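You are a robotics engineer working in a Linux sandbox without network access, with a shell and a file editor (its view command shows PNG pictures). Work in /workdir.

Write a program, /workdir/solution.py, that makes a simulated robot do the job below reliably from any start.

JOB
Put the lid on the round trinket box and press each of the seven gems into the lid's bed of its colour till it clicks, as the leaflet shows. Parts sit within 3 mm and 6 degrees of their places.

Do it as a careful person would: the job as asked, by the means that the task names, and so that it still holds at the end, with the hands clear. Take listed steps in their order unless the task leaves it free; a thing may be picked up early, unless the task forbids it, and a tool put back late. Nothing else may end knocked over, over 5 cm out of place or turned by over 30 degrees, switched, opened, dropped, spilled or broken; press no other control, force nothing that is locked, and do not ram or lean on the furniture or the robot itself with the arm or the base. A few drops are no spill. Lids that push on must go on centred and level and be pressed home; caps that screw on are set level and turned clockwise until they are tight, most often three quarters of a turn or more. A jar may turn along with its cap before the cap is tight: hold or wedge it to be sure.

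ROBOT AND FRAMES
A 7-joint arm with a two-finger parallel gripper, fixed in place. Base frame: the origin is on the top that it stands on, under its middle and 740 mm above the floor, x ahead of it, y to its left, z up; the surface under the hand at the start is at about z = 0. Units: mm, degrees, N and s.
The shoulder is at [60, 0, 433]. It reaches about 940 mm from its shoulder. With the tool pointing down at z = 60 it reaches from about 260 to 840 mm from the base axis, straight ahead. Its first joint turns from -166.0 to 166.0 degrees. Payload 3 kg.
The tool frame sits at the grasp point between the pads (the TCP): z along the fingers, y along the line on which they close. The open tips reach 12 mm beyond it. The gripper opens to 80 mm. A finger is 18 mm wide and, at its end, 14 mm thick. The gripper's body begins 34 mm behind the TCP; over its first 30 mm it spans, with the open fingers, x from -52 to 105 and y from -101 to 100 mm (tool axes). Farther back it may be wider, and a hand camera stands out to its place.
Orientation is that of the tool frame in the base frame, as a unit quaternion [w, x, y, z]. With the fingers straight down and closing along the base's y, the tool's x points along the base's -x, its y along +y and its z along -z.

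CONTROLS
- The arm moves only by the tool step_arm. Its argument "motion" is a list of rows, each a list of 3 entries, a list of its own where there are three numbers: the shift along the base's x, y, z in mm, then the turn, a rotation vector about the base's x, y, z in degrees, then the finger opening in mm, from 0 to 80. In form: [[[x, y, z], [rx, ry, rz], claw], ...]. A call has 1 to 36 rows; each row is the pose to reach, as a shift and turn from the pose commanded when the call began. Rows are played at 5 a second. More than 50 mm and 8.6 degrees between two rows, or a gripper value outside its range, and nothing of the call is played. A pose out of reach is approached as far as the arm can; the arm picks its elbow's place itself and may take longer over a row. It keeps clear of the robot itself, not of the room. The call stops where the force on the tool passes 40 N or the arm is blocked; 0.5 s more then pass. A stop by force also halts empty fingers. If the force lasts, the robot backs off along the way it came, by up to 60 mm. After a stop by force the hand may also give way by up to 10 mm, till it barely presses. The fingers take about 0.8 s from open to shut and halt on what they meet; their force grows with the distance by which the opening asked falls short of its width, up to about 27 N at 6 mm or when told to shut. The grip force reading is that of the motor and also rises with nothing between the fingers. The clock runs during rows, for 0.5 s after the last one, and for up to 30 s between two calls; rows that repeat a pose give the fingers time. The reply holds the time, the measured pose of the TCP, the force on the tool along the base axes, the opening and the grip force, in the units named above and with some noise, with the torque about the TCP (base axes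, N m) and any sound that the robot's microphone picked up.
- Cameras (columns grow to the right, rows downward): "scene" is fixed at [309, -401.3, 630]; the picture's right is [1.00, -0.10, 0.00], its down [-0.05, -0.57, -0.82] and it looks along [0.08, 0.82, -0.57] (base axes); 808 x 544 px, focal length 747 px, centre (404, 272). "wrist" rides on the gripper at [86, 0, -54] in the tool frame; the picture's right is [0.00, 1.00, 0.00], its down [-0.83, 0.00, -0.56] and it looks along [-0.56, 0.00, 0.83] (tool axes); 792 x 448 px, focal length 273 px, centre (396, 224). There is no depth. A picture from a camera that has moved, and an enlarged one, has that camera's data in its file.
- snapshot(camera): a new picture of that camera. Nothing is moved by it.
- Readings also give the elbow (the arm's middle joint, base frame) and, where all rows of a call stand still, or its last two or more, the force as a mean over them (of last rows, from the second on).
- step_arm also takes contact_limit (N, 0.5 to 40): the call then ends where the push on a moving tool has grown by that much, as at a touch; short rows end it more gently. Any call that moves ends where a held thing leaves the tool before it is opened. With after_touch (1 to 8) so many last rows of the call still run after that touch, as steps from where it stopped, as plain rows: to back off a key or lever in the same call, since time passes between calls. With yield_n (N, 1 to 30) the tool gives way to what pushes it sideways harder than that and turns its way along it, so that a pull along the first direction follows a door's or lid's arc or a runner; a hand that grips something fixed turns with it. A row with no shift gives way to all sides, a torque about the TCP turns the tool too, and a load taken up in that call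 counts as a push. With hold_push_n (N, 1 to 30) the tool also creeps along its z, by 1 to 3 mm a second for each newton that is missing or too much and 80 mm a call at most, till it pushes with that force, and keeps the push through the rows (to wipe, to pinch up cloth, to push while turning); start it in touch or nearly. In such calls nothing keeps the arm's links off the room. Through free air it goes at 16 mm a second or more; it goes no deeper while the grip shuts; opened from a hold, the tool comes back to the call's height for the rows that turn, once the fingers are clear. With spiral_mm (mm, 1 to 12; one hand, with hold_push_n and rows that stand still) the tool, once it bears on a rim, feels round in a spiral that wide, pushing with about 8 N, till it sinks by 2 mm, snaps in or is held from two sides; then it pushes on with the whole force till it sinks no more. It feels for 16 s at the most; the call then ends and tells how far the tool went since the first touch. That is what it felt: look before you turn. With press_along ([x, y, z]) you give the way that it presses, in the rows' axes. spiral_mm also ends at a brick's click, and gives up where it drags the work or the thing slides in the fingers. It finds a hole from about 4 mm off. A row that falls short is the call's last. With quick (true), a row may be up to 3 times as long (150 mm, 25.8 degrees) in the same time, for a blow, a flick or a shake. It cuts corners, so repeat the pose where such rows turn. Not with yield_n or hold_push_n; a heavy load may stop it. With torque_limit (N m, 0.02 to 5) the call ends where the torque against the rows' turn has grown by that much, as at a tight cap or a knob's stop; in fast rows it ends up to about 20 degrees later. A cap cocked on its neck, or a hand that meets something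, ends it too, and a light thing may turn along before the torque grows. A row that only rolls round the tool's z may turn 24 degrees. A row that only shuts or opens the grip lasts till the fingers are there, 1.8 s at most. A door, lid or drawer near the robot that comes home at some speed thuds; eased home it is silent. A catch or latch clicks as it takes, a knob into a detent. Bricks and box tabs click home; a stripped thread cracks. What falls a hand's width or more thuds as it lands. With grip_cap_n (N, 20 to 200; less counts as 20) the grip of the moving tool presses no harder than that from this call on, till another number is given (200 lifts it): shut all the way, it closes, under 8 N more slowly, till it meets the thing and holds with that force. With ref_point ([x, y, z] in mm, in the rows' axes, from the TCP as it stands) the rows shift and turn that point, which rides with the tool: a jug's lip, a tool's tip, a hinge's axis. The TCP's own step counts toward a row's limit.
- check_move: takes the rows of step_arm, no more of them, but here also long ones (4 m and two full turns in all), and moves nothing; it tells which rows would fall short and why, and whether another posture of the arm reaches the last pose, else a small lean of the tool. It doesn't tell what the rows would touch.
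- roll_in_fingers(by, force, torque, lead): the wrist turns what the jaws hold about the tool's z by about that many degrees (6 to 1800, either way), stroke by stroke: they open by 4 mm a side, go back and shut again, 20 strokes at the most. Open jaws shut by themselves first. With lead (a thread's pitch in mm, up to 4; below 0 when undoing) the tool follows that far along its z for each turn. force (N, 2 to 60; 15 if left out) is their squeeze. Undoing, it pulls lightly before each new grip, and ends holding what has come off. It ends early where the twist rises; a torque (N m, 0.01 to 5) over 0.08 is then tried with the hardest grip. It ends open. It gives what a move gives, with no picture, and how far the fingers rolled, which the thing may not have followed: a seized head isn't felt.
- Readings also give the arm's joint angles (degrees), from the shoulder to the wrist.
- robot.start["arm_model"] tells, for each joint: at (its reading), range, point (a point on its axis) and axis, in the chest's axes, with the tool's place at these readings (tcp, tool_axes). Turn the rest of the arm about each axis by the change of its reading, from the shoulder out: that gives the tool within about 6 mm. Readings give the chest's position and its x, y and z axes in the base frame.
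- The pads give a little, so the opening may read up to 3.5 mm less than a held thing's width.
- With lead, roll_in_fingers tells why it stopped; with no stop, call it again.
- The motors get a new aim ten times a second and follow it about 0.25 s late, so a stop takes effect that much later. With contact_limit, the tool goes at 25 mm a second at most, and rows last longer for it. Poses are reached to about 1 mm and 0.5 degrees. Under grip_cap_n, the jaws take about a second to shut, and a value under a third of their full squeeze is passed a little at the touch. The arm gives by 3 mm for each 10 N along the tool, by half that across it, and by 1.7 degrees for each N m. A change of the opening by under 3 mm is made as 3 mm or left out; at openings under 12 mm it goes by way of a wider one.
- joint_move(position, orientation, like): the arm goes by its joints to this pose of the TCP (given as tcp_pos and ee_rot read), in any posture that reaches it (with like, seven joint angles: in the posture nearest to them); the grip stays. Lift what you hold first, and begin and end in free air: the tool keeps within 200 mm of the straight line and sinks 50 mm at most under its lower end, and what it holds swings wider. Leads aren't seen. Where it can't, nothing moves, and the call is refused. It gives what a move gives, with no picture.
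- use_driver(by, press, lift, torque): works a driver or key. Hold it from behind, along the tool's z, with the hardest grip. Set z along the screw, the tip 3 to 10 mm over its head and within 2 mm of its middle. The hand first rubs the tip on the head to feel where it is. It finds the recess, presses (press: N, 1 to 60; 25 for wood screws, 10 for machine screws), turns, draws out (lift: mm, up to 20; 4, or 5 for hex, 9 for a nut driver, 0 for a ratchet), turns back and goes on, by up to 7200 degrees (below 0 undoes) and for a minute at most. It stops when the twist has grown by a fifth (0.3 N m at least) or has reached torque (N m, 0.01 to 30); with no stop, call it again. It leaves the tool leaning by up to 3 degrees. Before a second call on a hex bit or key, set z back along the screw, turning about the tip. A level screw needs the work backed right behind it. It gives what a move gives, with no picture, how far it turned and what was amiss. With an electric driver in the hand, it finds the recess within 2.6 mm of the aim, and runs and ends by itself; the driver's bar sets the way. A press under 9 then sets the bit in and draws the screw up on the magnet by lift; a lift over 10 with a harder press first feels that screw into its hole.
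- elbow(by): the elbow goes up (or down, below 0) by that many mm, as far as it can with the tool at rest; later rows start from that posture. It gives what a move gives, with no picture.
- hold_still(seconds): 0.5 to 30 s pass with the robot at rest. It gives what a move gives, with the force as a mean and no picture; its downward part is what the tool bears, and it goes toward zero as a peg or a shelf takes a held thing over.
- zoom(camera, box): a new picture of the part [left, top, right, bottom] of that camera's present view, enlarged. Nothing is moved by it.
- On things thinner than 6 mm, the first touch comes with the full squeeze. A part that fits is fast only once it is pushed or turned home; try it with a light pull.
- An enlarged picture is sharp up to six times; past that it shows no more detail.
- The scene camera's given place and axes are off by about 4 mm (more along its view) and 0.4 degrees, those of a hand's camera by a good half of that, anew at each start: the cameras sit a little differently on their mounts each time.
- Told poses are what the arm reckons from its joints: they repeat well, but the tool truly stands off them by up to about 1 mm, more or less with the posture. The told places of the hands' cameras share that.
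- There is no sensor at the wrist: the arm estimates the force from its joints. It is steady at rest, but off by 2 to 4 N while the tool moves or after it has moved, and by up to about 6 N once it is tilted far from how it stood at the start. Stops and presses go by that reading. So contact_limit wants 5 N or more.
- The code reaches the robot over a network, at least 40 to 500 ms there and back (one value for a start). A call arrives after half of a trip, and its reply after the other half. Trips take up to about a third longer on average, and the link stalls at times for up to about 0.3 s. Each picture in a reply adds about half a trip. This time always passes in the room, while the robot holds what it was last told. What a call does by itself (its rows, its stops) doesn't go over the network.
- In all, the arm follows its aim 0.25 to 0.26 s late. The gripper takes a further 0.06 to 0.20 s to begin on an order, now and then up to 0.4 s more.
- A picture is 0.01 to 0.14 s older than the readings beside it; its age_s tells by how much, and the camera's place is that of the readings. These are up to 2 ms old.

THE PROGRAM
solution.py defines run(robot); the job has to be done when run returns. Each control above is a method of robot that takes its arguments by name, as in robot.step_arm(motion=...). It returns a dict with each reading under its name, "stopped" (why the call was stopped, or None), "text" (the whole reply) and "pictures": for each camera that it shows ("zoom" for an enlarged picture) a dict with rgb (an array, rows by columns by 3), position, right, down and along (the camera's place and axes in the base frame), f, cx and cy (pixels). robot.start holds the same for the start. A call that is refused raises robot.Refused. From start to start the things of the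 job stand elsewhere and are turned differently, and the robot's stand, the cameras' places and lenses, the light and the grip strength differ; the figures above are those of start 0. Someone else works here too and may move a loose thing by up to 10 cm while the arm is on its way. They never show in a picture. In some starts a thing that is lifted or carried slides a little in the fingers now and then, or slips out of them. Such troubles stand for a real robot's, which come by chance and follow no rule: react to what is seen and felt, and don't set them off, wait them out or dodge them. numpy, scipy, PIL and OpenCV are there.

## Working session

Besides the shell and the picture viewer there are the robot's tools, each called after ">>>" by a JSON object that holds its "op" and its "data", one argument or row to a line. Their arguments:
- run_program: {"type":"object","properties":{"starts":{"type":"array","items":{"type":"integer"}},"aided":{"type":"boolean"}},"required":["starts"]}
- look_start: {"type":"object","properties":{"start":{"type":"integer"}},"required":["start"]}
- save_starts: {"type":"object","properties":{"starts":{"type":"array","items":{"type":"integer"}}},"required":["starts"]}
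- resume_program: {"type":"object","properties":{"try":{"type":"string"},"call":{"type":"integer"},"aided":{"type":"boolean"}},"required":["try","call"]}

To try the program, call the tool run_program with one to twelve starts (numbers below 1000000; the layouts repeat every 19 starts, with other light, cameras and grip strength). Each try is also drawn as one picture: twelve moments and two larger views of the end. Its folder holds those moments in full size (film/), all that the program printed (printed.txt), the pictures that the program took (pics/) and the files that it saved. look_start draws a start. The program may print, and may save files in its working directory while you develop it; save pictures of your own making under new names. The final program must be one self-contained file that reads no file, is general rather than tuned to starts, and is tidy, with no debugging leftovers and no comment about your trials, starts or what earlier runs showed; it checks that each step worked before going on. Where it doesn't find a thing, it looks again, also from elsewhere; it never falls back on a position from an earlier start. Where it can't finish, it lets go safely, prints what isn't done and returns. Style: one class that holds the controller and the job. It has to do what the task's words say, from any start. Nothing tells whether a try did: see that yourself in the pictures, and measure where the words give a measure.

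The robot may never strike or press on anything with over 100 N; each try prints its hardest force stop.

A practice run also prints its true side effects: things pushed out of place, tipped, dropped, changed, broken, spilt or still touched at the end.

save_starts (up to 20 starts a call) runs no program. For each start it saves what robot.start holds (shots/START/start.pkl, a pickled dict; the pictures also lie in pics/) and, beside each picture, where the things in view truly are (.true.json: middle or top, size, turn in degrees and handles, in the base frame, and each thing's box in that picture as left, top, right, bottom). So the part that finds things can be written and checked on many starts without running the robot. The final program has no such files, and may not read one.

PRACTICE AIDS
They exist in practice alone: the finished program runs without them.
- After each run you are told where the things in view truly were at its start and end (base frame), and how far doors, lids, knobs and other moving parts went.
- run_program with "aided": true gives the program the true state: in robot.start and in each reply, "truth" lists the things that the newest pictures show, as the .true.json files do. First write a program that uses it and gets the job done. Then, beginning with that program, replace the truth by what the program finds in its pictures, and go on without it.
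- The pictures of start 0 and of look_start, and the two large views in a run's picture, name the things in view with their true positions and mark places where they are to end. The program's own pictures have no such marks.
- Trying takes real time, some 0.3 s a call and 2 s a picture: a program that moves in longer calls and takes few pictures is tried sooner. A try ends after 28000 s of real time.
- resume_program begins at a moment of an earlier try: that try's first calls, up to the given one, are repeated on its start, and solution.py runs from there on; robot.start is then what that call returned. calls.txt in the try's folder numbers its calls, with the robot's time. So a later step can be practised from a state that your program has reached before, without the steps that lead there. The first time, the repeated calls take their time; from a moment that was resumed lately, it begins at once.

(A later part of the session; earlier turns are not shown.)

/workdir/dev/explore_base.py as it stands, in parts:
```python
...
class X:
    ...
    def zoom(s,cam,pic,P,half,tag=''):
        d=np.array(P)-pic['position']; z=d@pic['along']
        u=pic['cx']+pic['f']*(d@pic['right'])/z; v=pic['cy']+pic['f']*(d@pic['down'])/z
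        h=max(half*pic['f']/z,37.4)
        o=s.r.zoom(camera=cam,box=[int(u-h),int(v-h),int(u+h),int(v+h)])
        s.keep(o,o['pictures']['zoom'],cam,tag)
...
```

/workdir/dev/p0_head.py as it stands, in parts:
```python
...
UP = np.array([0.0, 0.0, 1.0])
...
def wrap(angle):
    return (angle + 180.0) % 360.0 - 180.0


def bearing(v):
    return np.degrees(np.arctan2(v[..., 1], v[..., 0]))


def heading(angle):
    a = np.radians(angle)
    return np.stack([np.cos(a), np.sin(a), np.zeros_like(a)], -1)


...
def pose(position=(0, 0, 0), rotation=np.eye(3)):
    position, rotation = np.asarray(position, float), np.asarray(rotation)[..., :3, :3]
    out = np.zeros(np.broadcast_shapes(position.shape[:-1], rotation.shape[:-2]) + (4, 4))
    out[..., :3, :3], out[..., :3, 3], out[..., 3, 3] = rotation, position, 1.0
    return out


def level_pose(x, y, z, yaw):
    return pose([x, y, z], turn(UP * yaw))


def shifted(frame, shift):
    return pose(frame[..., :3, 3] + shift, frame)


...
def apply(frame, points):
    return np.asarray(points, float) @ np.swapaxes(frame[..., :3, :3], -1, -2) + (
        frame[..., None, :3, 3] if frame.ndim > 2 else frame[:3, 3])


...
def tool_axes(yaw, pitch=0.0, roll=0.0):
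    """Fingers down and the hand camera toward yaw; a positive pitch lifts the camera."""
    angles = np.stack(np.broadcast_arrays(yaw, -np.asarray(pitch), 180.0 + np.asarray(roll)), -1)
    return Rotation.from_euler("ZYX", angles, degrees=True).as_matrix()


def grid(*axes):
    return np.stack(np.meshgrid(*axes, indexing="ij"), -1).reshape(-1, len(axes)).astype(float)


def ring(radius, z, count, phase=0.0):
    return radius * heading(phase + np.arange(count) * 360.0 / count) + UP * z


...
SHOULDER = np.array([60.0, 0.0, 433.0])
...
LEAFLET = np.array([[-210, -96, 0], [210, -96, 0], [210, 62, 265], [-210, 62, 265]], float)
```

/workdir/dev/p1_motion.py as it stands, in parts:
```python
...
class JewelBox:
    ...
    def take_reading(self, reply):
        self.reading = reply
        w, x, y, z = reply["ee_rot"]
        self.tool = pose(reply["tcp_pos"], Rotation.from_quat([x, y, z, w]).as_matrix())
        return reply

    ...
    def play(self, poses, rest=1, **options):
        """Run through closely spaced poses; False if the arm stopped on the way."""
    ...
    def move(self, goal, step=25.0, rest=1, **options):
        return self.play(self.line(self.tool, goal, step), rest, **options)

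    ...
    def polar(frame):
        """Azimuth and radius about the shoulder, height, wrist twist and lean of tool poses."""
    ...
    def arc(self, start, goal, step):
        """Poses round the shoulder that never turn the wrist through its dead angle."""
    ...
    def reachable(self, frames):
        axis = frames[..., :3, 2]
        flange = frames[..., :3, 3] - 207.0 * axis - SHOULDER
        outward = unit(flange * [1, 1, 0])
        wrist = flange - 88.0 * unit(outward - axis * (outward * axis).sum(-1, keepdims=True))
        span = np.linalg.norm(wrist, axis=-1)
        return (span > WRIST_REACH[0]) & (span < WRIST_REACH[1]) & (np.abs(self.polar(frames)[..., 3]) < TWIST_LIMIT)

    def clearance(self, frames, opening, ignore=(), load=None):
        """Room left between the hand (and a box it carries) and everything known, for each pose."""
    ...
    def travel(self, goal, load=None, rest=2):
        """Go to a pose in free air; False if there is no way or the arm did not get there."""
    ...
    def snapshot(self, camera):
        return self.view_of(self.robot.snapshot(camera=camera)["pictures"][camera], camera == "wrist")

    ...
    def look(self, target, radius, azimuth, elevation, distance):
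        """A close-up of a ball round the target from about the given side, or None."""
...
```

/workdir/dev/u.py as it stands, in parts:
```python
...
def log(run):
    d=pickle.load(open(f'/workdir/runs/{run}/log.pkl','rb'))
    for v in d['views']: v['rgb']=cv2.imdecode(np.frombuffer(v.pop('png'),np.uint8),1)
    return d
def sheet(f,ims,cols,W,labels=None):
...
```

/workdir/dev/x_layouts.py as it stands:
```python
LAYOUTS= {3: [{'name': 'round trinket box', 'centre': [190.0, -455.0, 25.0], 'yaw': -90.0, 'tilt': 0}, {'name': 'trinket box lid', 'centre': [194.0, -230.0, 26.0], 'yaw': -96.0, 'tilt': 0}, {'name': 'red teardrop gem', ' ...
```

```bash
cd /workdir; cat dev/p1_motion.py; cat dev/x_collect.py; cat dev/u.py
```

```text
class Halt(Exception):
    pass


class JewelBox:
    def __init__(self, robot):
        self.robot = robot
        self.opening = 80.0
        self.obstacles = {}
        self.board = None
        self.take_reading(robot.start)
        told = self.told_camera(robot.start["pictures"]["wrist"])
        model = robot.start["arm_model"]
        self.told_mount = inverse(pose(self.tool[:3, 3], np.array(model["tool_axes"]).T)) @ told
        self.mount_error = np.eye(4)
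        stand = grid(np.linspace(*STAND[:, 0], 24), np.linspace(*STAND[:, 1], 24), STAND[:, 2])
        column = np.vstack([ring(85, z, 24) for z in range(110, 500, 25)]) + SHOULDER * [1, 1, 0]
        self.obstacles["robot"] = (np.vstack([stand, column]), 8.0)

    # ---------------------------------------------------------------- arm

    def take_reading(self, reply):
        self.reading = reply
        w, x, y, z = reply["ee_rot"]
        self.tool = pose(reply["tcp_pos"], Rotation.from_quat([x, y, z, w]).as_matrix())
        return reply

    def rows_to(self, poses, start):
        return [[(p[:3, 3] - start[:3, 3]).tolist(), rotvec_of(p @ inverse(start)).tolist(), self.opening]
                for p in poses]

    def play(self, poses, rest=1, **options):
        """Run through closely spaced poses; False if the arm stopped on the way."""
        start = self.tool
        poses = list(poses)
        while poses:
            count = 21 if len(poses) > 21 else len(poses)
            part, poses = poses[:count], poses[count:]
            rows = self.rows_to(part + part[-1:] * (0 if poses else rest), start)
            if self.take_reading(self.robot.step_arm(motion=rows, **options))["stopped"]:
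                return False
            start = part[-1]
        return True

    def line(self, start, goal, step):
        shift, spin = goal[:3, 3] - start[:3, 3], rotvec_of(goal @ inverse(start))
        count = int(max(1, np.ceil(np.linalg.norm(shift) / step), np.ceil(np.linalg.norm(spin) / 6)))
        return [nudged(start, np.r_[shift, spin] * i / count) for i in range(1, count + 1)]

    def move(self, goal, step=25.0, rest=1, **options):
        return self.play(self.line(self.tool, goal, step), rest, **options)

    @staticmethod
    def polar(frame):
        """Azimuth and radius about the shoulder, height, wrist twist and lean of tool poses."""
        offset = frame[..., :3, 3] - SHOULDER
        lean = swing(-UP, frame[..., :3, 2])
        upright = np.einsum("...ji,...j->...i", turn(lean), frame[..., :3, 0])
        azimuth = bearing(offset)
        return np.stack([azimuth, np.hypot(offset[..., 0], offset[..., 1]), frame[..., 2, 3],
                         wrap(bearing(upright) - azimuth - 225.0), lean[..., 0], lean[..., 1]], -1)

    def arc(self, start, goal, step):
        """Poses round the shoulder that never turn the wrist through its dead angle."""
        a, b = self.polar(start), self.polar(goal)
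        d = b - a
        length = np.linalg.norm([np.radians(d[0]) * max(a[1], b[1]), d[1], d[2]])
        count = int(max(1, np.ceil(length / step), np.ceil(np.linalg.norm([d[0] + d[3], d[4], d[5]]) / 7.5)))
        q = a + d * np.linspace(0, 1, count + 1)[1:, None]
        places = SHOULDER * [1, 1, 0] + heading(q[:, 0]) * q[:, 1:2] + UP * q[:, 2:3]
        return list(pose(places, turn(np.c_[q[:, 4:], np.zeros(count)]) @ tool_axes(q[:, 0] + q[:, 3] + 225.0)))

    def reachable(self, frames):
        axis = frames[..., :3, 2]
        flange = frames[..., :3, 3] - 207.0 * axis - SHOULDER
        outward = unit(flange * [1, 1, 0])
        wrist = flange - 88.0 * unit(outward - axis * (outward * axis).sum(-1, keepdims=True))
        span = np.linalg.norm(wrist, axis=-1)
        return (span > WRIST_REACH[0]) & (span < WRIST_REACH[1]) & (np.abs(self.polar(frames)[..., 3]) < TWIST_LIMIT)

    def clearance(self, frames, opening, ignore=(), load=None):
        """Room left between the hand (and a box it carries) and everything known, for each pose."""
        frames = np.asarray(frames)
        right = FINGER_BOXES + [0, opening / 2, 0]
        left = np.sort(right * [1, -1, 1], axis=1)
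        boxes = np.concatenate([right, left, BODY_BOXES] + ([] if load is None else [load[None]]))
        extra = np.zeros(len(boxes))
        extra[4:8] = 4.0
        corners = np.array([list(itertools.product(*box.T)) for box in boxes])
        world = apply(frames, corners.reshape(-1, 3))
        room = (world[..., 2] - self.ground(world) - np.repeat(extra, 8)).min(1)
        known = [v for name, v in self.obstacles.items() if name not in ignore]
        points = np.vstack([p for p, _ in known])
        margins = np.concatenate([np.full(len(p), m) for p, m in known])
        near = np.all((points > world.min((0, 1)) - 40) & (points < world.max((0, 1)) + 40), 1)
        if near.any():
            points, margins = points[near].astype(np.float32), margins[near].astype(np.float32)
            for first in range(0, len(frames), 64):
                local = apply(inverse(frames[first:first + 64]).astype(np.float32), points).astype(np.float32)
                for box, more in zip(boxes.astype(np.float32), extra):
                    out = np.abs(local - box.mean(0)) - (box[1] - box[0]) / 2
                    gap = np.sqrt((np.maximum(out, 0) ** 2).sum(-1)) + np.minimum(out.max(-1), 0)
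                    room[first:first + 64] = np.minimum(room[first:first + 64], (gap - margins).min(1) - more)
        return room

    def ground(self, points):
        """Height of the table or the gem board under the points."""
        if self.board is None:
            return np.zeros(np.shape(points)[:-1])
        local = (np.asarray(points) - self.board[:3, 3]) @ self.board[:3, :3]
        return np.where(np.all(np.abs(local[..., :2]) < BOARD[0, :2] + 1, -1), BOARD[0, 2], 0.0)

    def route(self, goal, load=None):
        """The lowest clear way to the goal: up, across and down."""
        step = 45.0 if load is None else 25.0
        ends = self.clearance([self.tool, goal], self.opening, load=load)
        need = min(8.0, ends.min() - 0.5)
        top = max(self.tool[2, 3], goal[2, 3])
        for height in [None] + list(np.arange(top, 440, 20)):
            stops = [self.tool, goal]
            if height is not None:
                stops[1:1] = [shifted(p, UP * (height - p[2, 3])) for p in stops if height - p[2, 3] > 1]
            legs = list(zip(stops, stops[1:]))
            dense = np.array([p for a, b in legs for p in self.arc(a, b, 12.0)])
            if self.clearance(dense, self.opening, load=load).min() >= need:
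                return [p for a, b in legs for p in self.arc(a, b, step)]
        return None

    def travel(self, goal, load=None, rest=2):
        """Go to a pose in free air; False if there is no way or the arm did not get there."""
        way = self.route(goal, load)
        if way is None:
            return False
        self.play(way, rest)
        return (np.linalg.norm(self.tool[:3, 3] - goal[:3, 3]) < 4
                and np.linalg.norm(rotvec_of(goal @ inverse(self.tool))) < 2)

    # ---------------------------------------------------------------- cameras

    @staticmethod
    def told_camera(picture):
        axes = np.array([picture["right"], picture["down"], picture["along"]], float).T
        return pose(picture["position"], Rotation.from_matrix(axes).as_matrix())

    def view_of(self, picture, on_hand):
        told = self.told_camera(picture)
        return {"rgb": np.asarray(picture["rgb"]), "told": told, "f": picture["f"],
                "centre": np.array([picture["cx"], picture["cy"]]) - 0.5,
                "camera": told @ self.mount_error if on_hand else told,
                "tool": told @ inverse(self.told_mount) if on_hand else None}

    def snapshot(self, camera):
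        return self.view_of(self.robot.snapshot(camera=camera)["pictures"][camera], camera == "wrist")

    def hand_pixels(self, tools, points):
        """Where points would lie in the hand camera's plain picture, and how far off they are."""
        lens = self.robot.start["pictures"]["wrist"]
        local = apply(inverse(tools @ self.told_mount @ self.mount_error), points)
        return local[..., :2] / local[..., 2:] * lens["f"] + [lens["cx"], lens["cy"]], local[..., 2]

    def close_up(self, points):
        """An enlarged hand camera picture that holds the points."""
        size = np.array(self.robot.start["pictures"]["wrist"]["rgb"].shape[1::-1])
        pixels, _ = self.hand_pixels(self.tool, points)
        half = size / 2 * np.clip((np.ptp(pixels, axis=0) / size).max(), 1 / 6, 1)
        middle = np.clip((pixels.min(0) + pixels.max(0)) / 2, half, size - half)
        box = np.round(np.r_[middle - half, middle + half]).astype(int).tolist()
        return self.view_of(self.robot.zoom(camera="wrist", box=box)["pictures"]["zoom"], True)

    def look(self, target, radius, azimuth, elevation, distance):
        """A close-up of a ball round the target from about the given side, or None."""
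        q = grid([0, 20, -20, 40, -40], [0, 12, 24], [0, 25, -25, 50, -50], [0, 15, -12, 30], [1, 1.3])
        side, rise = azimuth + q[:, 0], np.radians(np.minimum(elevation + q[:, 1], 80))[:, None]
        eyes = target + distance * q[:, 4:] * (heading(side) * np.cos(rise) + UP * np.sin(rise))
        axes = tool_axes(side + q[:, 2], q[:, 3])
        tools = pose(eyes - axes @ self.told_mount[:3, 3], axes)
        ball = target + radius * np.vstack([ring(1, 0, 8), UP * min(1, 25 / radius), -UP * min(1, 25 / radius)])
        pixels, _ = self.hand_pixels(tools, ball)
        height, width = self.robot.start["pictures"]["wrist"]["rgb"].shape[:2]
        aside = np.abs(pixels[..., 0] - width / 2)
        seen = ((aside < width / 2 - 10) & (pixels[..., 1] > 8) & (pixels[..., 1] < height - 20)
                & ((pixels[..., 1] < 0.65 * height) | (aside < 0.12 * width))).all(1)
        twist = np.abs(self.polar(tools)[:, 3] - self.polar(self.tool)[3])
        cost = np.abs(q[:, :4]) @ [1, 1.5, 0.3, 0.6] + 60 * q[:, 4] + 0.2 * twist
        order = [i for i in np.argsort(cost) if seen[i]]
        order = np.array(order, int)[self.reachable(tools[order])] if order else []
        tries = 0
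        for first in range(0, len(order), 16):
            some = tools[order[first:first + 16]]
            for tool in some[self.clearance(some, self.opening) > 12]:
                if self.travel(tool):
                    return self.close_up(ball)
                tries += 1
                if tries == 3:
                    return None
        return None

import pickle, time
def set_truth(j, truth):
    T={t['name']:t for t in truth}
    for n,t in T.items():
        c=np.array(t['centre']); F=level_pose(c[0],c[1],0,t.get('yaw',0))
        if 'leaflet' in n:
            u=grid(np.linspace(0,1,29),np.linspace(0,1,22))
            j.obstacles['leaflet']=(apply(F,LEAFLET[0]+u[:,:1]*(LEAFLET[1]-LEAFLET[0])+u[:,1:]*(LEAFLET[3]-LEAFLET[0])),12.)
        elif n=='gem board': j.board=F
        elif n=='round trinket box': j.obstacles['box']=(apply(F,np.vstack([ring(66,z,48) for z in(15,30,50)]+[ring(r,50,24) for r in (20,40)])),3.)
        elif n=='trinket box lid': j.obstacles['lid']=(apply(level_pose(*c,0),np.vstack([ring(66,0,48),ring(40,0,24),ring(13,19,12)])),3.)
        elif n.endswith('gem'): j.obstacles[n]=(c[None],15.)
    return T
def run(robot):
    j=JewelBox(robot); log=[]
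    def keep(v,tag):
        if v is None: print('no view',tag); return
        v=dict(v,tag=tag,joints=j.reading['joint angles']); v['png']=cv2.imencode('.png',v.pop('rgb'))[1].tobytes(); log.append(v)
    t0=time.time()
    sc=j.view_of(robot.start['pictures']['scene'],False)
    c=sc['camera']; mid=c[:3,3]-c[:3,2]*c[2,3]/c[2,2]
    j.move(shifted(j.tool,UP*(400-j.tool[2,3])),45)
    az=bearing(mid-SHOULDER); r=np.clip(np.linalg.norm((mid-SHOULDER)[:2]),380,600)
    for tw in(45,-135):
        p=SHOULDER*[1,1,0]+heading(az)*r+UP*420+heading(az+225+tw)*20
        ok=j.travel(pose(p,tool_axes(az+225+tw,15)))
        keep(j.snapshot('wrist'),'over')
        o=robot.snapshot(camera='scene'); keep(j.view_of(o['pictures']['scene'],False),'scene')
    truth=robot.snapshot(camera='wrist')['truth']
    b=[t for t in robot.start['truth'] if t['name']=='round trinket box'][0]['centre']; y=[t for t in robot.start['truth'] if t['name'].startswith('yellow')][0]['centre']
    lay=min(LAYOUTS.values(),key=lambda l:sum(np.linalg.norm(np.array(t['centre'])-q) for t in l for n,q in(('round trinket box',b),('yellow teardrop gem',y)) if t['name']==n))
    T=set_truth(j,lay+o['truth']+truth)
    lid=np.array(T['trinket box lid']['centre']); box=np.array(T['round trinket box']['centre'])+UP*25
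    az=bearing(box-SHOULDER)
    for a in (100,190,270,350): keep(j.look(box,72,az+a,62,230),'box')
    az=bearing(lid-SHOULDER)
    for a in (350,290,100): keep(j.look(lid,72,az+a,62,230),'lid')
    b=j.board[:3,3]; az=bearing(b-SHOULDER)
    for a in (90,270): keep(j.look(b,160,az+a,68,350),'scan')
    for k,(n,t) in enumerate(T.items()):
        if not n.endswith('gem'): continue
        g=np.array(t['centre']); az=bearing(g-SHOULDER)
        for a in (110,225,340)[::(1 if k%2 else -1)]:
            keep(j.look(g,24,az+a,52,160),n)
    print('real',time.time()-t0)
    pickle.dump(dict(views=log,truth=T,truth_end=robot.snapshot(camera='scene')['truth'],mount=j.told_mount),open('log.pkl','wb'))
import cv2,numpy as np,json,pickle
def load(f):
    f=f.replace('.png','')
    d=json.load(open(f+'.json'))
    for k in('position','right','down','along'): d[k]=np.array(d[k],float)
    d['rgb']=cv2.imread(f+'.png')[:,:,::-1].copy(); return d
def proj(p,P):
    d=np.asarray(P,float)-p['position']; z=d@p['along']
    return np.stack([p['cx']+p['f']*(d@p['right'])/z,p['cy']+p['f']*(d@p['down'])/z],-1)
def hit(p,u,v,z):
    r=p['along']+p['right']*(u-p['cx'])/p['f']+p['down']*(v-p['cy'])/p['f']
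    return p['position']+r*(z-p['position'][2])/r[2]
def rect(p,c,z,half,res,yaw=0):
    n=int(2*half/res); a=(np.arange(n)+.5)*res-half
    X,Y=np.meshgrid(a,-a); cs,sn=np.cos(np.radians(yaw)),np.sin(np.radians(yaw))
    P=np.stack([c[0]+cs*X-sn*Y,c[1]+sn*X+cs*Y,X*0+z],-1)
    uv=(proj(p,P)-.5).astype(np.float32)
    return cv2.remap(p['rgb'],uv[...,0],uv[...,1],cv2.INTER_CUBIC)
def save(f,im): cv2.imwrite(f,np.ascontiguousarray(im[:,:,::-1]))
def log(run):
    d=pickle.load(open(f'/workdir/runs/{run}/log.pkl','rb'))
    for v in d['views']: v['rgb']=cv2.imdecode(np.frombuffer(v.pop('png'),np.uint8),1)
    return d
def sheet(f,ims,cols,W,labels=None):
    out=[]
    for k,im in enumerate(ims):
        if im.ndim==2: im=np.dstack([im]*3)
        if im.dtype!=np.uint8: im=np.clip(im*255,0,255).astype(np.uint8)
        im=cv2.resize(im,(W,int(im.shape[0]*W/im.shape[1])),interpolation=cv2.INTER_AREA)
        if labels: cv2.putText(im,str(labels[k]),(3,13),0,.45,(0,255,0),1)
        out.append(im)
    H=max(i.shape[0] for i in out); out=[np.pad(i,((0,H-i.shape[0]),(0,0),(0,0))) for i in out]
    while len(out)%cols: out.append(out[0]*0)
    save(f,np.vstack([np.hstack(out[i:i+cols]) for i in range(0,len(out),cols)]))
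```

View /workdir/start0/pics/000_scene.png

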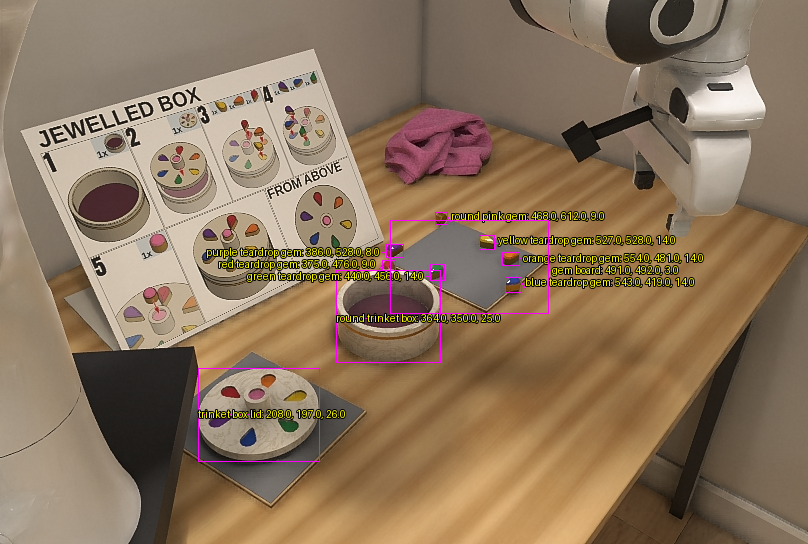

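```bash
cd /workdir; cat > dev/t1.py <<'E'
import sys; sys.path.insert(0,'dev')
import u
d=u.log('008_start20')
V=d['views']
print([(i,v['tag']) for i,v in enumerate(V)])
for n,t in d['truth'].items(): print(n,{k:v for k,v in t.items() if k!='name'})
u.sheet('view/a.png',[v['rgb'] for v in V[:13]],3,600,[v['tag'] for v in V[:13]])
u.sheet('view/b.png',[v['rgb'] for v in V[13:]],3,500,[v['tag'] for v in V[13:]])
E
python dev/t1.py
```

```text
[(0, 'over'), (1, 'scene'), (2, 'over'), (3, 'scene'), (4, 'box'), (5, 'box'), (6, 'box'), (7, 'box'), (8, 'lid'), (9, 'lid'), (10, 'lid'), (11, 'scan'), (12, 'scan'), (13, 'red teardrop gem'), (14, 'red teardrop gem'), (15, 'red teardrop gem'), (16, 'orange teardrop gem'), (17, 'orange teardrop gem'), (18, 'orange teardrop gem'), (19, 'yellow teardrop gem'), (20, 'yellow teardrop gem'), (21, 'yellow teardrop gem'), (22, 'green teardrop gem'), (23, 'green teardrop gem'), (24, 'green teardrop gem'), (25, 'blue teardrop gem'), (26, 'blue teardrop gem'), (27, 'blue teardrop gem'), (28, 'purple teardrop gem'), (29, 'purple teardrop gem'), (30, 'purple teardrop gem'), (31, 'round pink gem'), (32, 'round pink gem'), (33, 'round pink gem')]
round trinket box {'centre': [190.0, -455.0, 25.0], 'size': [132.0, 132.0, 50.0], 'yaw': -90.0, 'tilt': 0, 'foot_top_z': [0.0, 50.0]}
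trinket box lid {'centre': [208.0, -245.0, 26.0], 'size': [132.0, 130.0, 39.0], 'yaw': -72.0, 'tilt': 0, 'foot_top_z': [6.0, 45.0]}
red teardrop gem {'centre': [135.0, -716.0, 14.0], 'size': [17.0, 27.0, 16.0], 'yaw': -109.0, 'tilt': 0, 'foot_top_z': [6.0, 22.0]}
orange teardrop gem {'centre': [201.0, -594.0, 14.0], 'size': [24.0, 18.0, 16.0], 'yaw': -30.0, 'tilt': 0, 'foot_top_z': [6.0, 22.0]}
yellow teardrop gem {'centre': [239.0, -687.0, 14.0], 'size': [24.0, 18.0, 16.0], 'yaw': 158.0, 'tilt': 0, 'foot_top_z': [6.0, 22.0]}
green teardrop gem {'centre': [200.0, -642.0, 14.0], 'size': [17.0, 27.0, 16.0], 'yaw': -42.0, 'tilt': 0, 'foot_top_z': [6.0, 22.0]}
blue teardrop gem {'centre': [310.0, -589.0, 8.0], 'size': [24.0, 18.0, 16.0], 'yaw': -50.0, 'tilt': 90, 'foot_top_z': [-2.0, 18.0]}
purple teardrop gem {'centre': [136.0, -605.0, 14.0], 'size': [24.0, 18.0, 16.0], 'yaw': 10.0, 'tilt': 0, 'foot_top_z': [6.0, 22.0]}
round pink gem {'centre': [255.0, -741.0, 9.0], 'size': [17.0, 17.0, 16.0], 'yaw': 170.0, 'tilt': 90, 'foot_top_z': [-2.0, 19.0]}
jewelled box leaflet {'centre': [436.0, -442.0, 133.0], 'size': [420.0, 193.0, 265.0], 'yaw': -91.0, 'tilt': 0, 'foot_top_z': [0.0, 265.0]}
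lid board {'centre': [208.0, -245.0, 3.0], 'size': [160.0, 180.0, 6.0], 'yaw': -72.0, 'tilt': 0, 'foot_top_z': [0.0, 6.0]}
gem board {'centre': [200.0, -645.0, 3.0], 'yaw': -90.0, 'tilt': 0}
```

View /workdir/view/a.png

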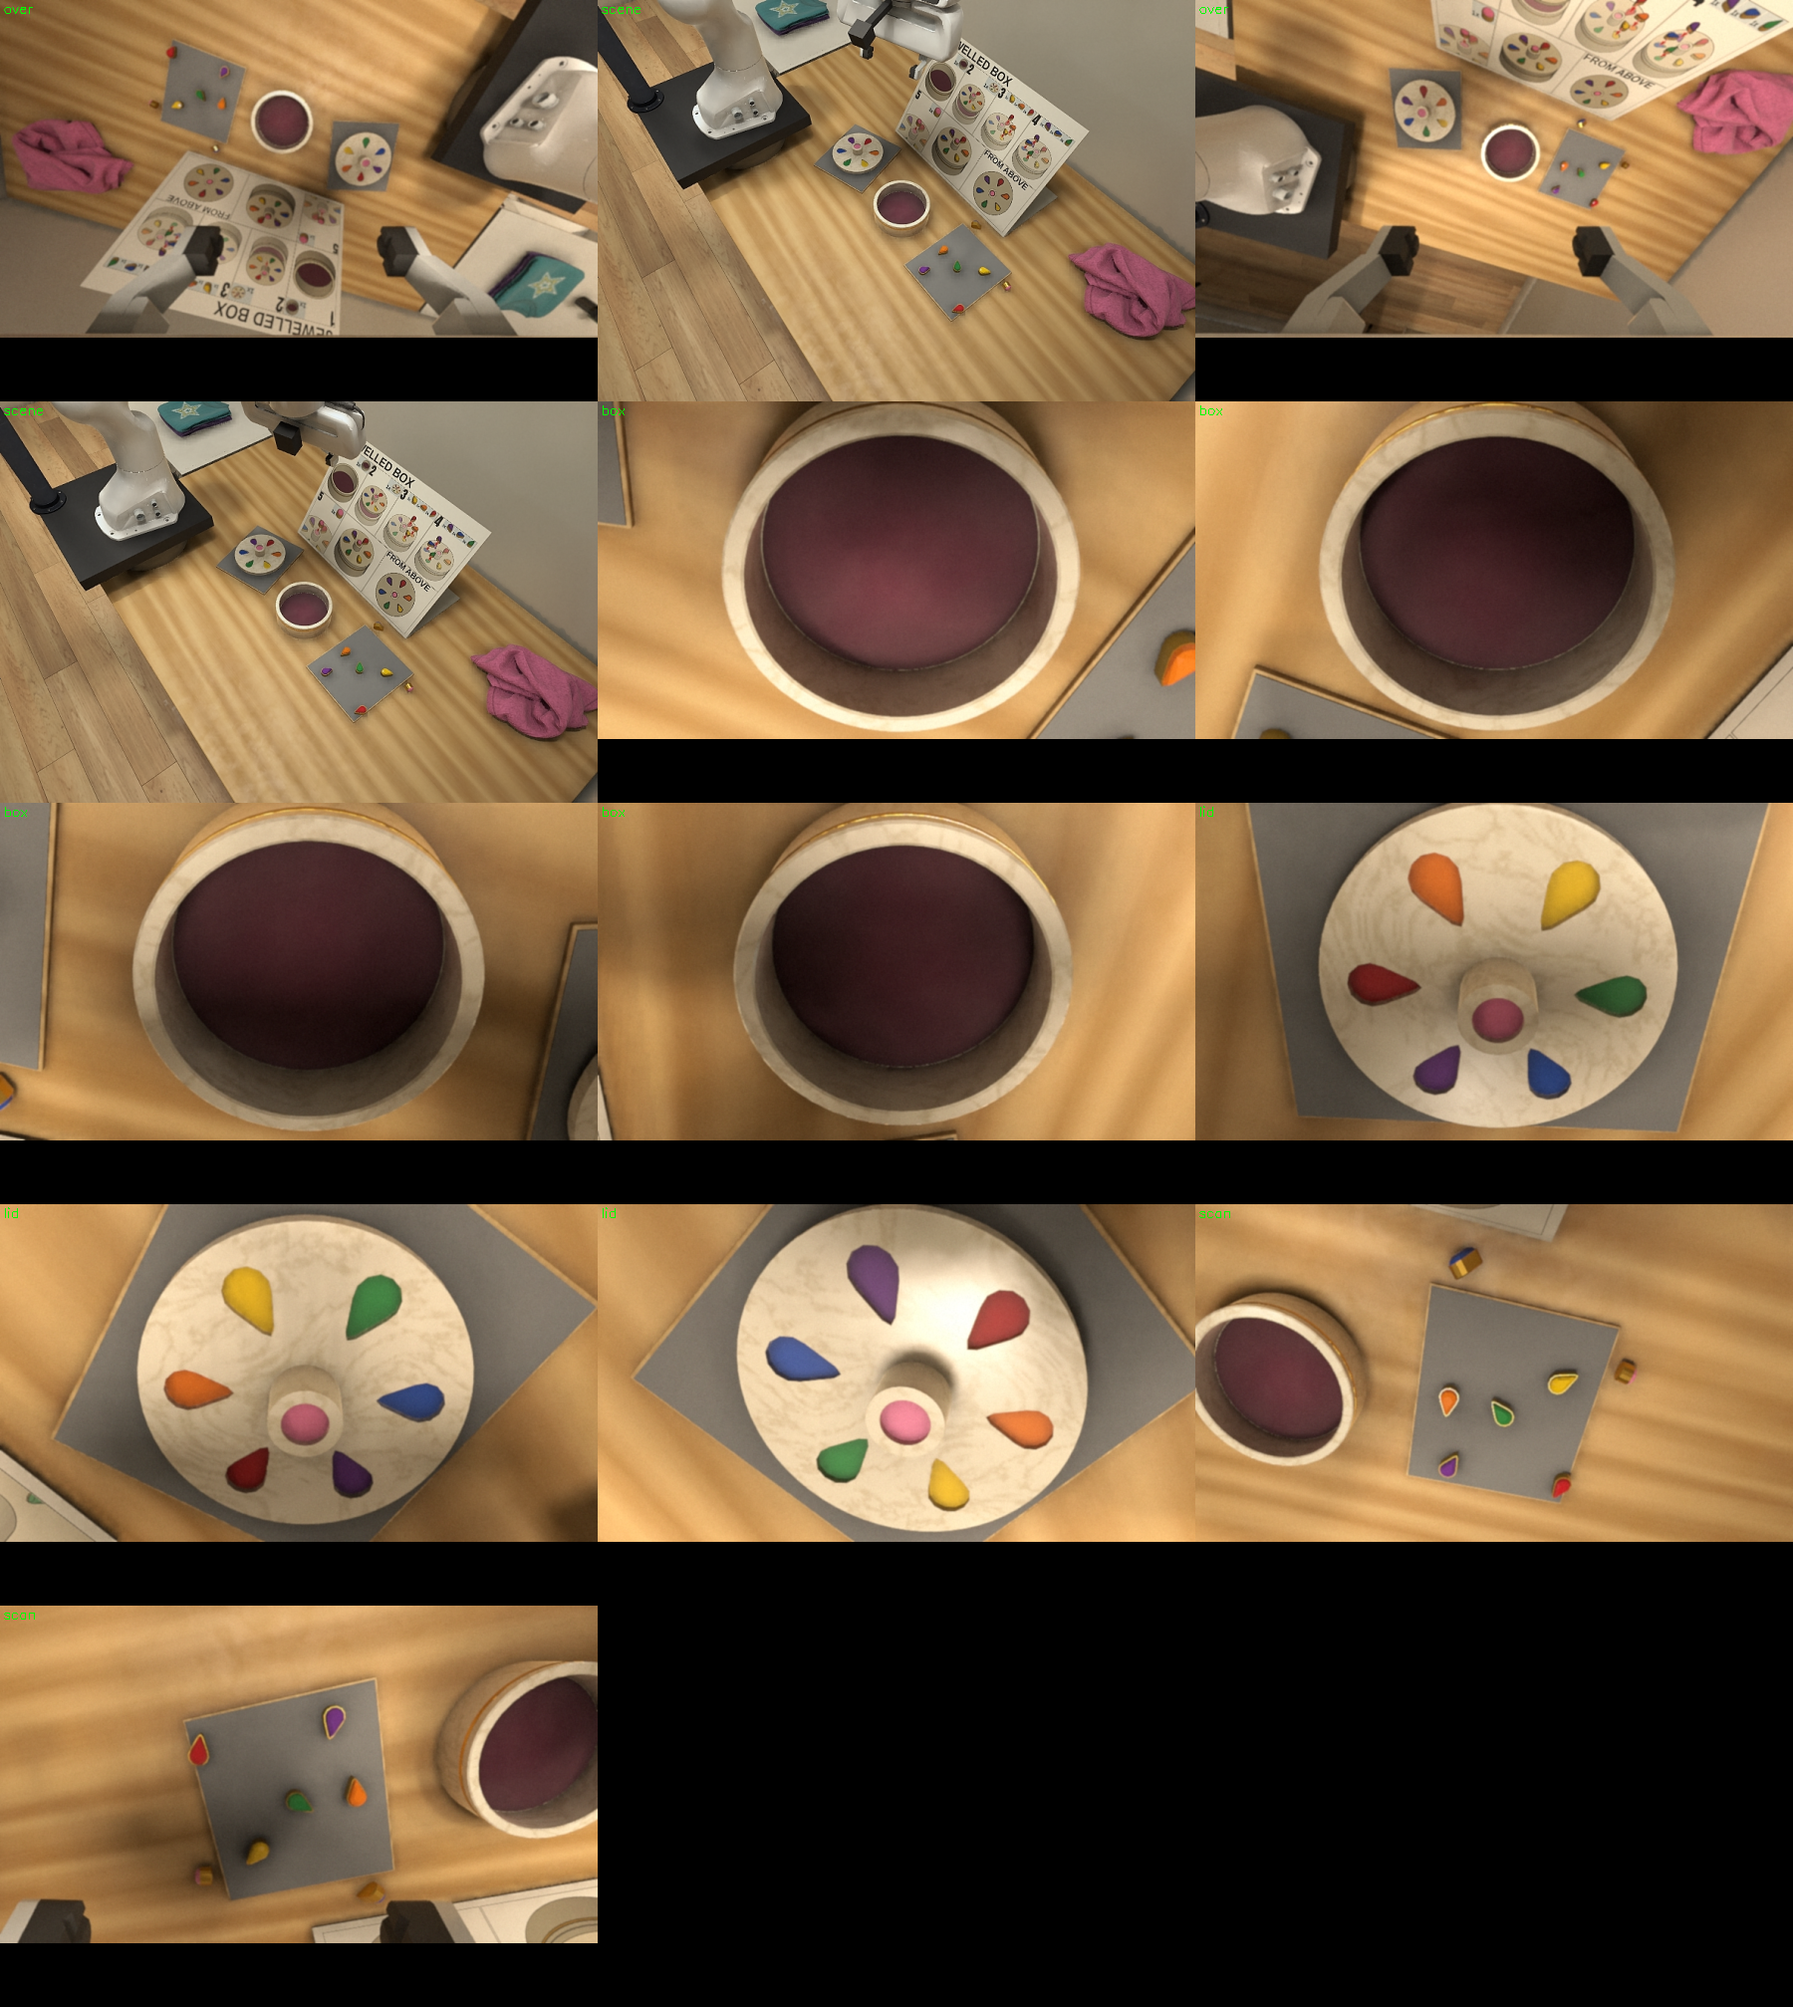

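View /workdir/view/b.png

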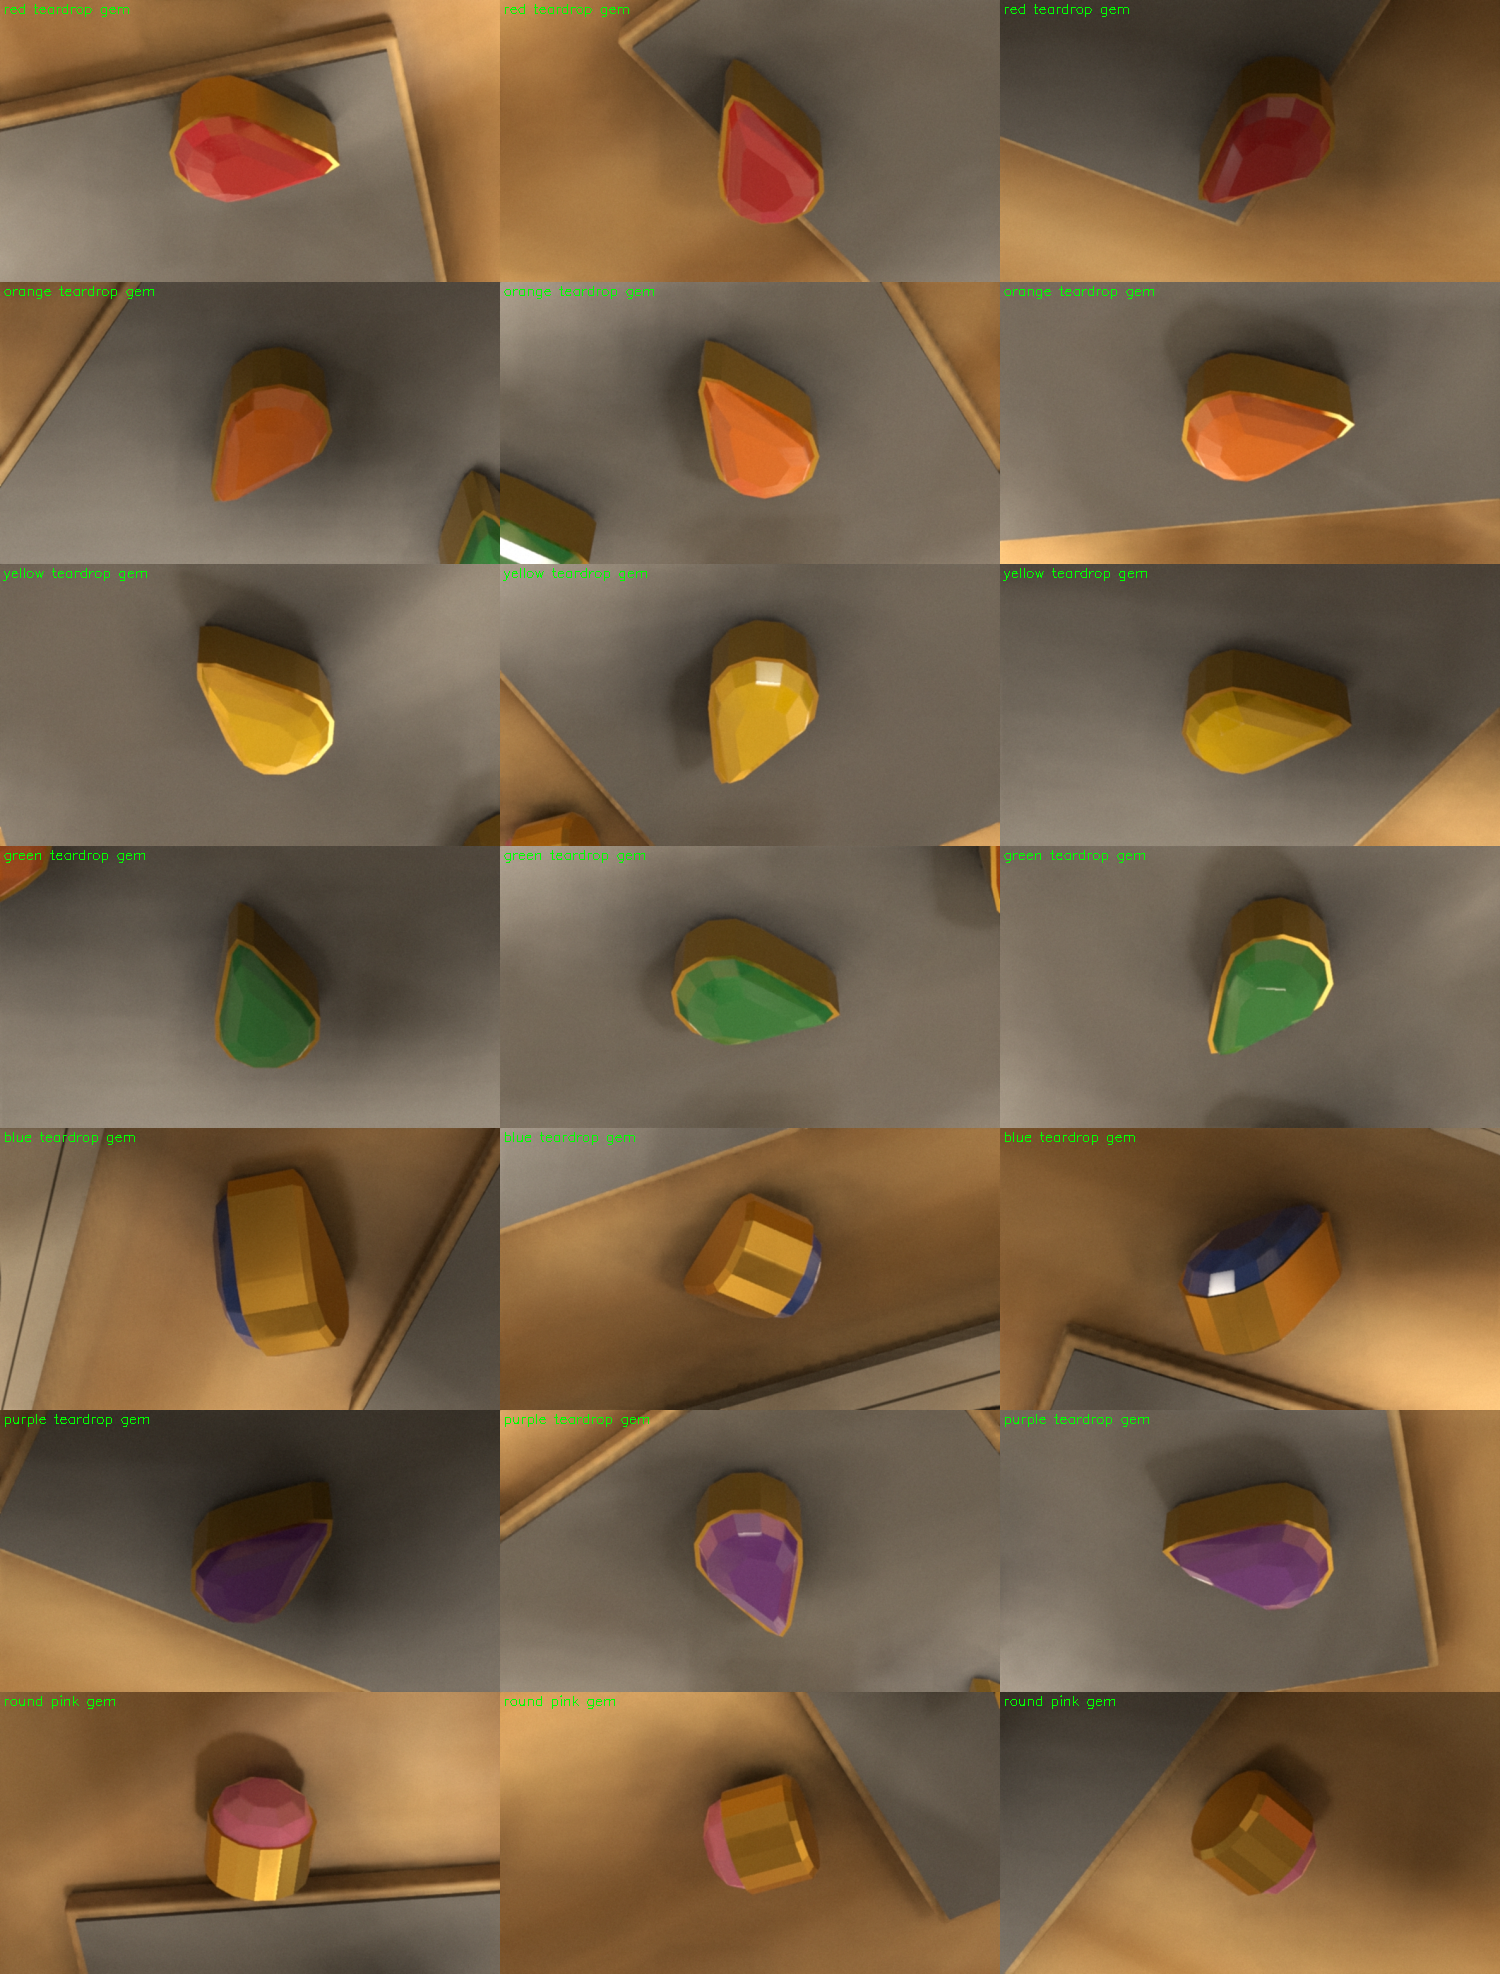

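```bash
cd /workdir; cat > dev/x_phys.py <<'E'

import pickle, time
def set_truth(j, truth):
    T={t['name']:t for t in truth}
    for n,t in T.items():
        c=np.array(t['centre']); F=level_pose(c[0],c[1],0,t.get('yaw',0))
        if 'leaflet' in n:
            u=grid(np.linspace(0,1,29),np.linspace(0,1,22))
            j.obstacles['leaflet']=(apply(F,LEAFLET[0]+u[:,:1]*(LEAFLET[1]-LEAFLET[0])+u[:,1:]*(LEAFLET[3]-LEAFLET[0])),12.)
        elif n=='gem board': j.board=F
        elif n=='round trinket box': j.obstacles['box']=(apply(F,np.vstack([ring(66,z,48) for z in(15,30,50)]+[ring(r,50,24) for r in (20,40)])),3.)
        elif n=='trinket box lid': j.obstacles['lid']=(apply(level_pose(*c,0),np.vstack([ring(66,-2,48),ring(40,-2,24),ring(13,19,12)])),3.)
        elif n.endswith('gem'): j.obstacles[n]=(c[None],15.)
    return T
def say(j,tag):
    r=j.reading
    print(tag,np.round(r['tcp_pos'],1),'F',np.round(r.get('mean force',r['force']),1),'w',r['grip_width'],'g',r['grasp_force'],'q3',r['joint angles'][2],r['stopped'],{k:v for k,v in r.items() if 'sound' in k or 'hear' in k})
def grip(j,w,n=4,**o):
    j.opening=float(w); j.play([j.tool]*n,0,**o)
def run(robot):
    j=JewelBox(robot)
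    b=[t for t in robot.start['truth'] if t['name']=='round trinket box'][0]['centre']; y=[t for t in robot.start['truth'] if t['name'].startswith('yellow')][0]['centre']
    lay=min(LAYOUTS.values(),key=lambda l:sum(np.linalg.norm(np.array(t['centre'])-q) for t in l for n,q in(('round trinket box',b),('yellow teardrop gem',y)) if t['name']==n))
    T=set_truth(j,lay+robot.start['truth'])
    lid=np.array(T['trinket box lid']['centre']); box=np.array(T['round trinket box']['centre'])
    dy=wrap(T['gem board']['yaw']-T['trinket box lid']['yaw'])
    j.opening=50.
    yaws=np.arange(0,360,10.)
    G=pose([lid[0],lid[1],39],tool_axes(yaws)); P=pose([box[0],box[1],75],tool_axes(yaws+dy))
    c=np.minimum(j.clearance(G,50,ignore=['lid']),j.clearance(P,50,ignore=['lid','box']))
    c[~(j.reachable(G)&j.reachable(P))]=-99
    k=np.argmax(np.minimum(c,15)-np.abs(j.polar(G)[:,3])*.02); G=G[k];P=P[k]; print(yaws[k],c[k],dy)
    print(j.travel(shifted(G,UP*70))); say(j,'above')
    j.take_reading(robot.elbow(by=200)); say(j,'elbow'); print(j.reading['text'])
    j.move(G,12,2); say(j,'down')
    grip(j,0,6); say(j,'grip')
    j.move(shifted(G,UP*75),15,2); say(j,'up')
    robot.snapshot(camera='wrist')
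    j.play(j.arc(j.tool,shifted(P,UP*40),20),2); say(j,'over box')
    j.take_reading(robot.elbow(by=200)); say(j,'elbow')
    j.move(shifted(P,UP*14),10,3); say(j,'near')
    robot.snapshot(camera='wrist')
    j.move(shifted(P,-UP*8),1.5,1,contact_limit=8); say(j,'touch'); print(j.reading['text'])
    j.play([j.tool]*8,0,hold_push_n=25); say(j,'push'); print(j.reading['text'])
    r=robot.snapshot(camera='wrist'); print([t for t in r['truth'] if 'box' in t['name'] and 'leaf' not in t['name']])
    grip(j,50); j.move(shifted(j.tool,UP*60),20)
    r=robot.snapshot(camera='wrist'); L=[t for t in r['truth'] if t['name']=='trinket box lid'][0]; print(L)
    set_truth(j,[L])
    top=L['foot_top_z'][1]-21
    for n,bedaz,tipaz in (('green teardrop gem',270,90),('red teardrop gem',90,270),('yellow teardrop gem',330,150)):
        t=T[n]
        if t['tilt']: continue
        g=np.array(t['centre']); 
        if n.startswith('yellow'): continue
        tip=t['yaw']+tipaz; rc=g-heading(tip)*4.75; base=t['foot_top_z'][0]
        bed=np.array(L['centre'])+heading(L['yaw']+bedaz)*49; btip=L['yaw']+tipaz
        offs=np.array([15,-15,165,195.])
        G=pose([rc[0],rc[1],base+5+12],tool_axes(tip+offs)); P=pose([bed[0],bed[1],top+5+12],tool_axes(btip+offs))
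        c=np.minimum(j.clearance(G,30,ignore=[n]),j.clearance(P,22,ignore=['lid','box',n])+3); c[~(j.reachable(G)&j.reachable(P))]=-99
        k=np.argmax(c); G=G[k];P=P[k]; print(n,offs[k],c)
        j.opening=32.
        j.travel(shifted(G,UP*45)); j.move(G,10,2); say(j,'at gem')
        grip(j,0,6); say(j,'grip'); del j.obstacles[n]
        j.move(shifted(G,UP*40),10,1)
        robot.zoom(camera='wrist',box=[297,240,495,352])
        j.travel(shifted(P,UP*30),load=np.array([[-20,-10,0],[20,10,18.]])); 
        j.move(shifted(P,UP*3),8,3); say(j,'near')
        robot.zoom(camera='wrist',box=[297,240,495,352])
        j.move(shifted(P,-UP*9),1,1,contact_limit=8); say(j,'touch'); print(j.reading['text'])
        robot.zoom(camera='wrist',box=[297,240,495,352])
        j.play([j.tool]*8,0,hold_push_n=20,spiral_mm=4); say(j,'spiral'); print(j.reading['text'])
        robot.zoom(camera='wrist',box=[297,240,495,352])
        grip(j,24); j.move(shifted(j.tool,UP*40),10)
        r=robot.snapshot(camera='wrist'); print([t for t in r['truth'] if t['name'] in(n,'trinket box lid','round trinket box')])
    j.look(np.array(L['centre']),70,bearing(box-SHOULDER)+200,55,220)
E
cat dev/p0_head.py dev/p1_motion.py dev/x_layouts.py dev/x_phys.py > solution.py; python -c "import ast;ast.parse(open('solution.py').read())"
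```

```text
(no output)
```

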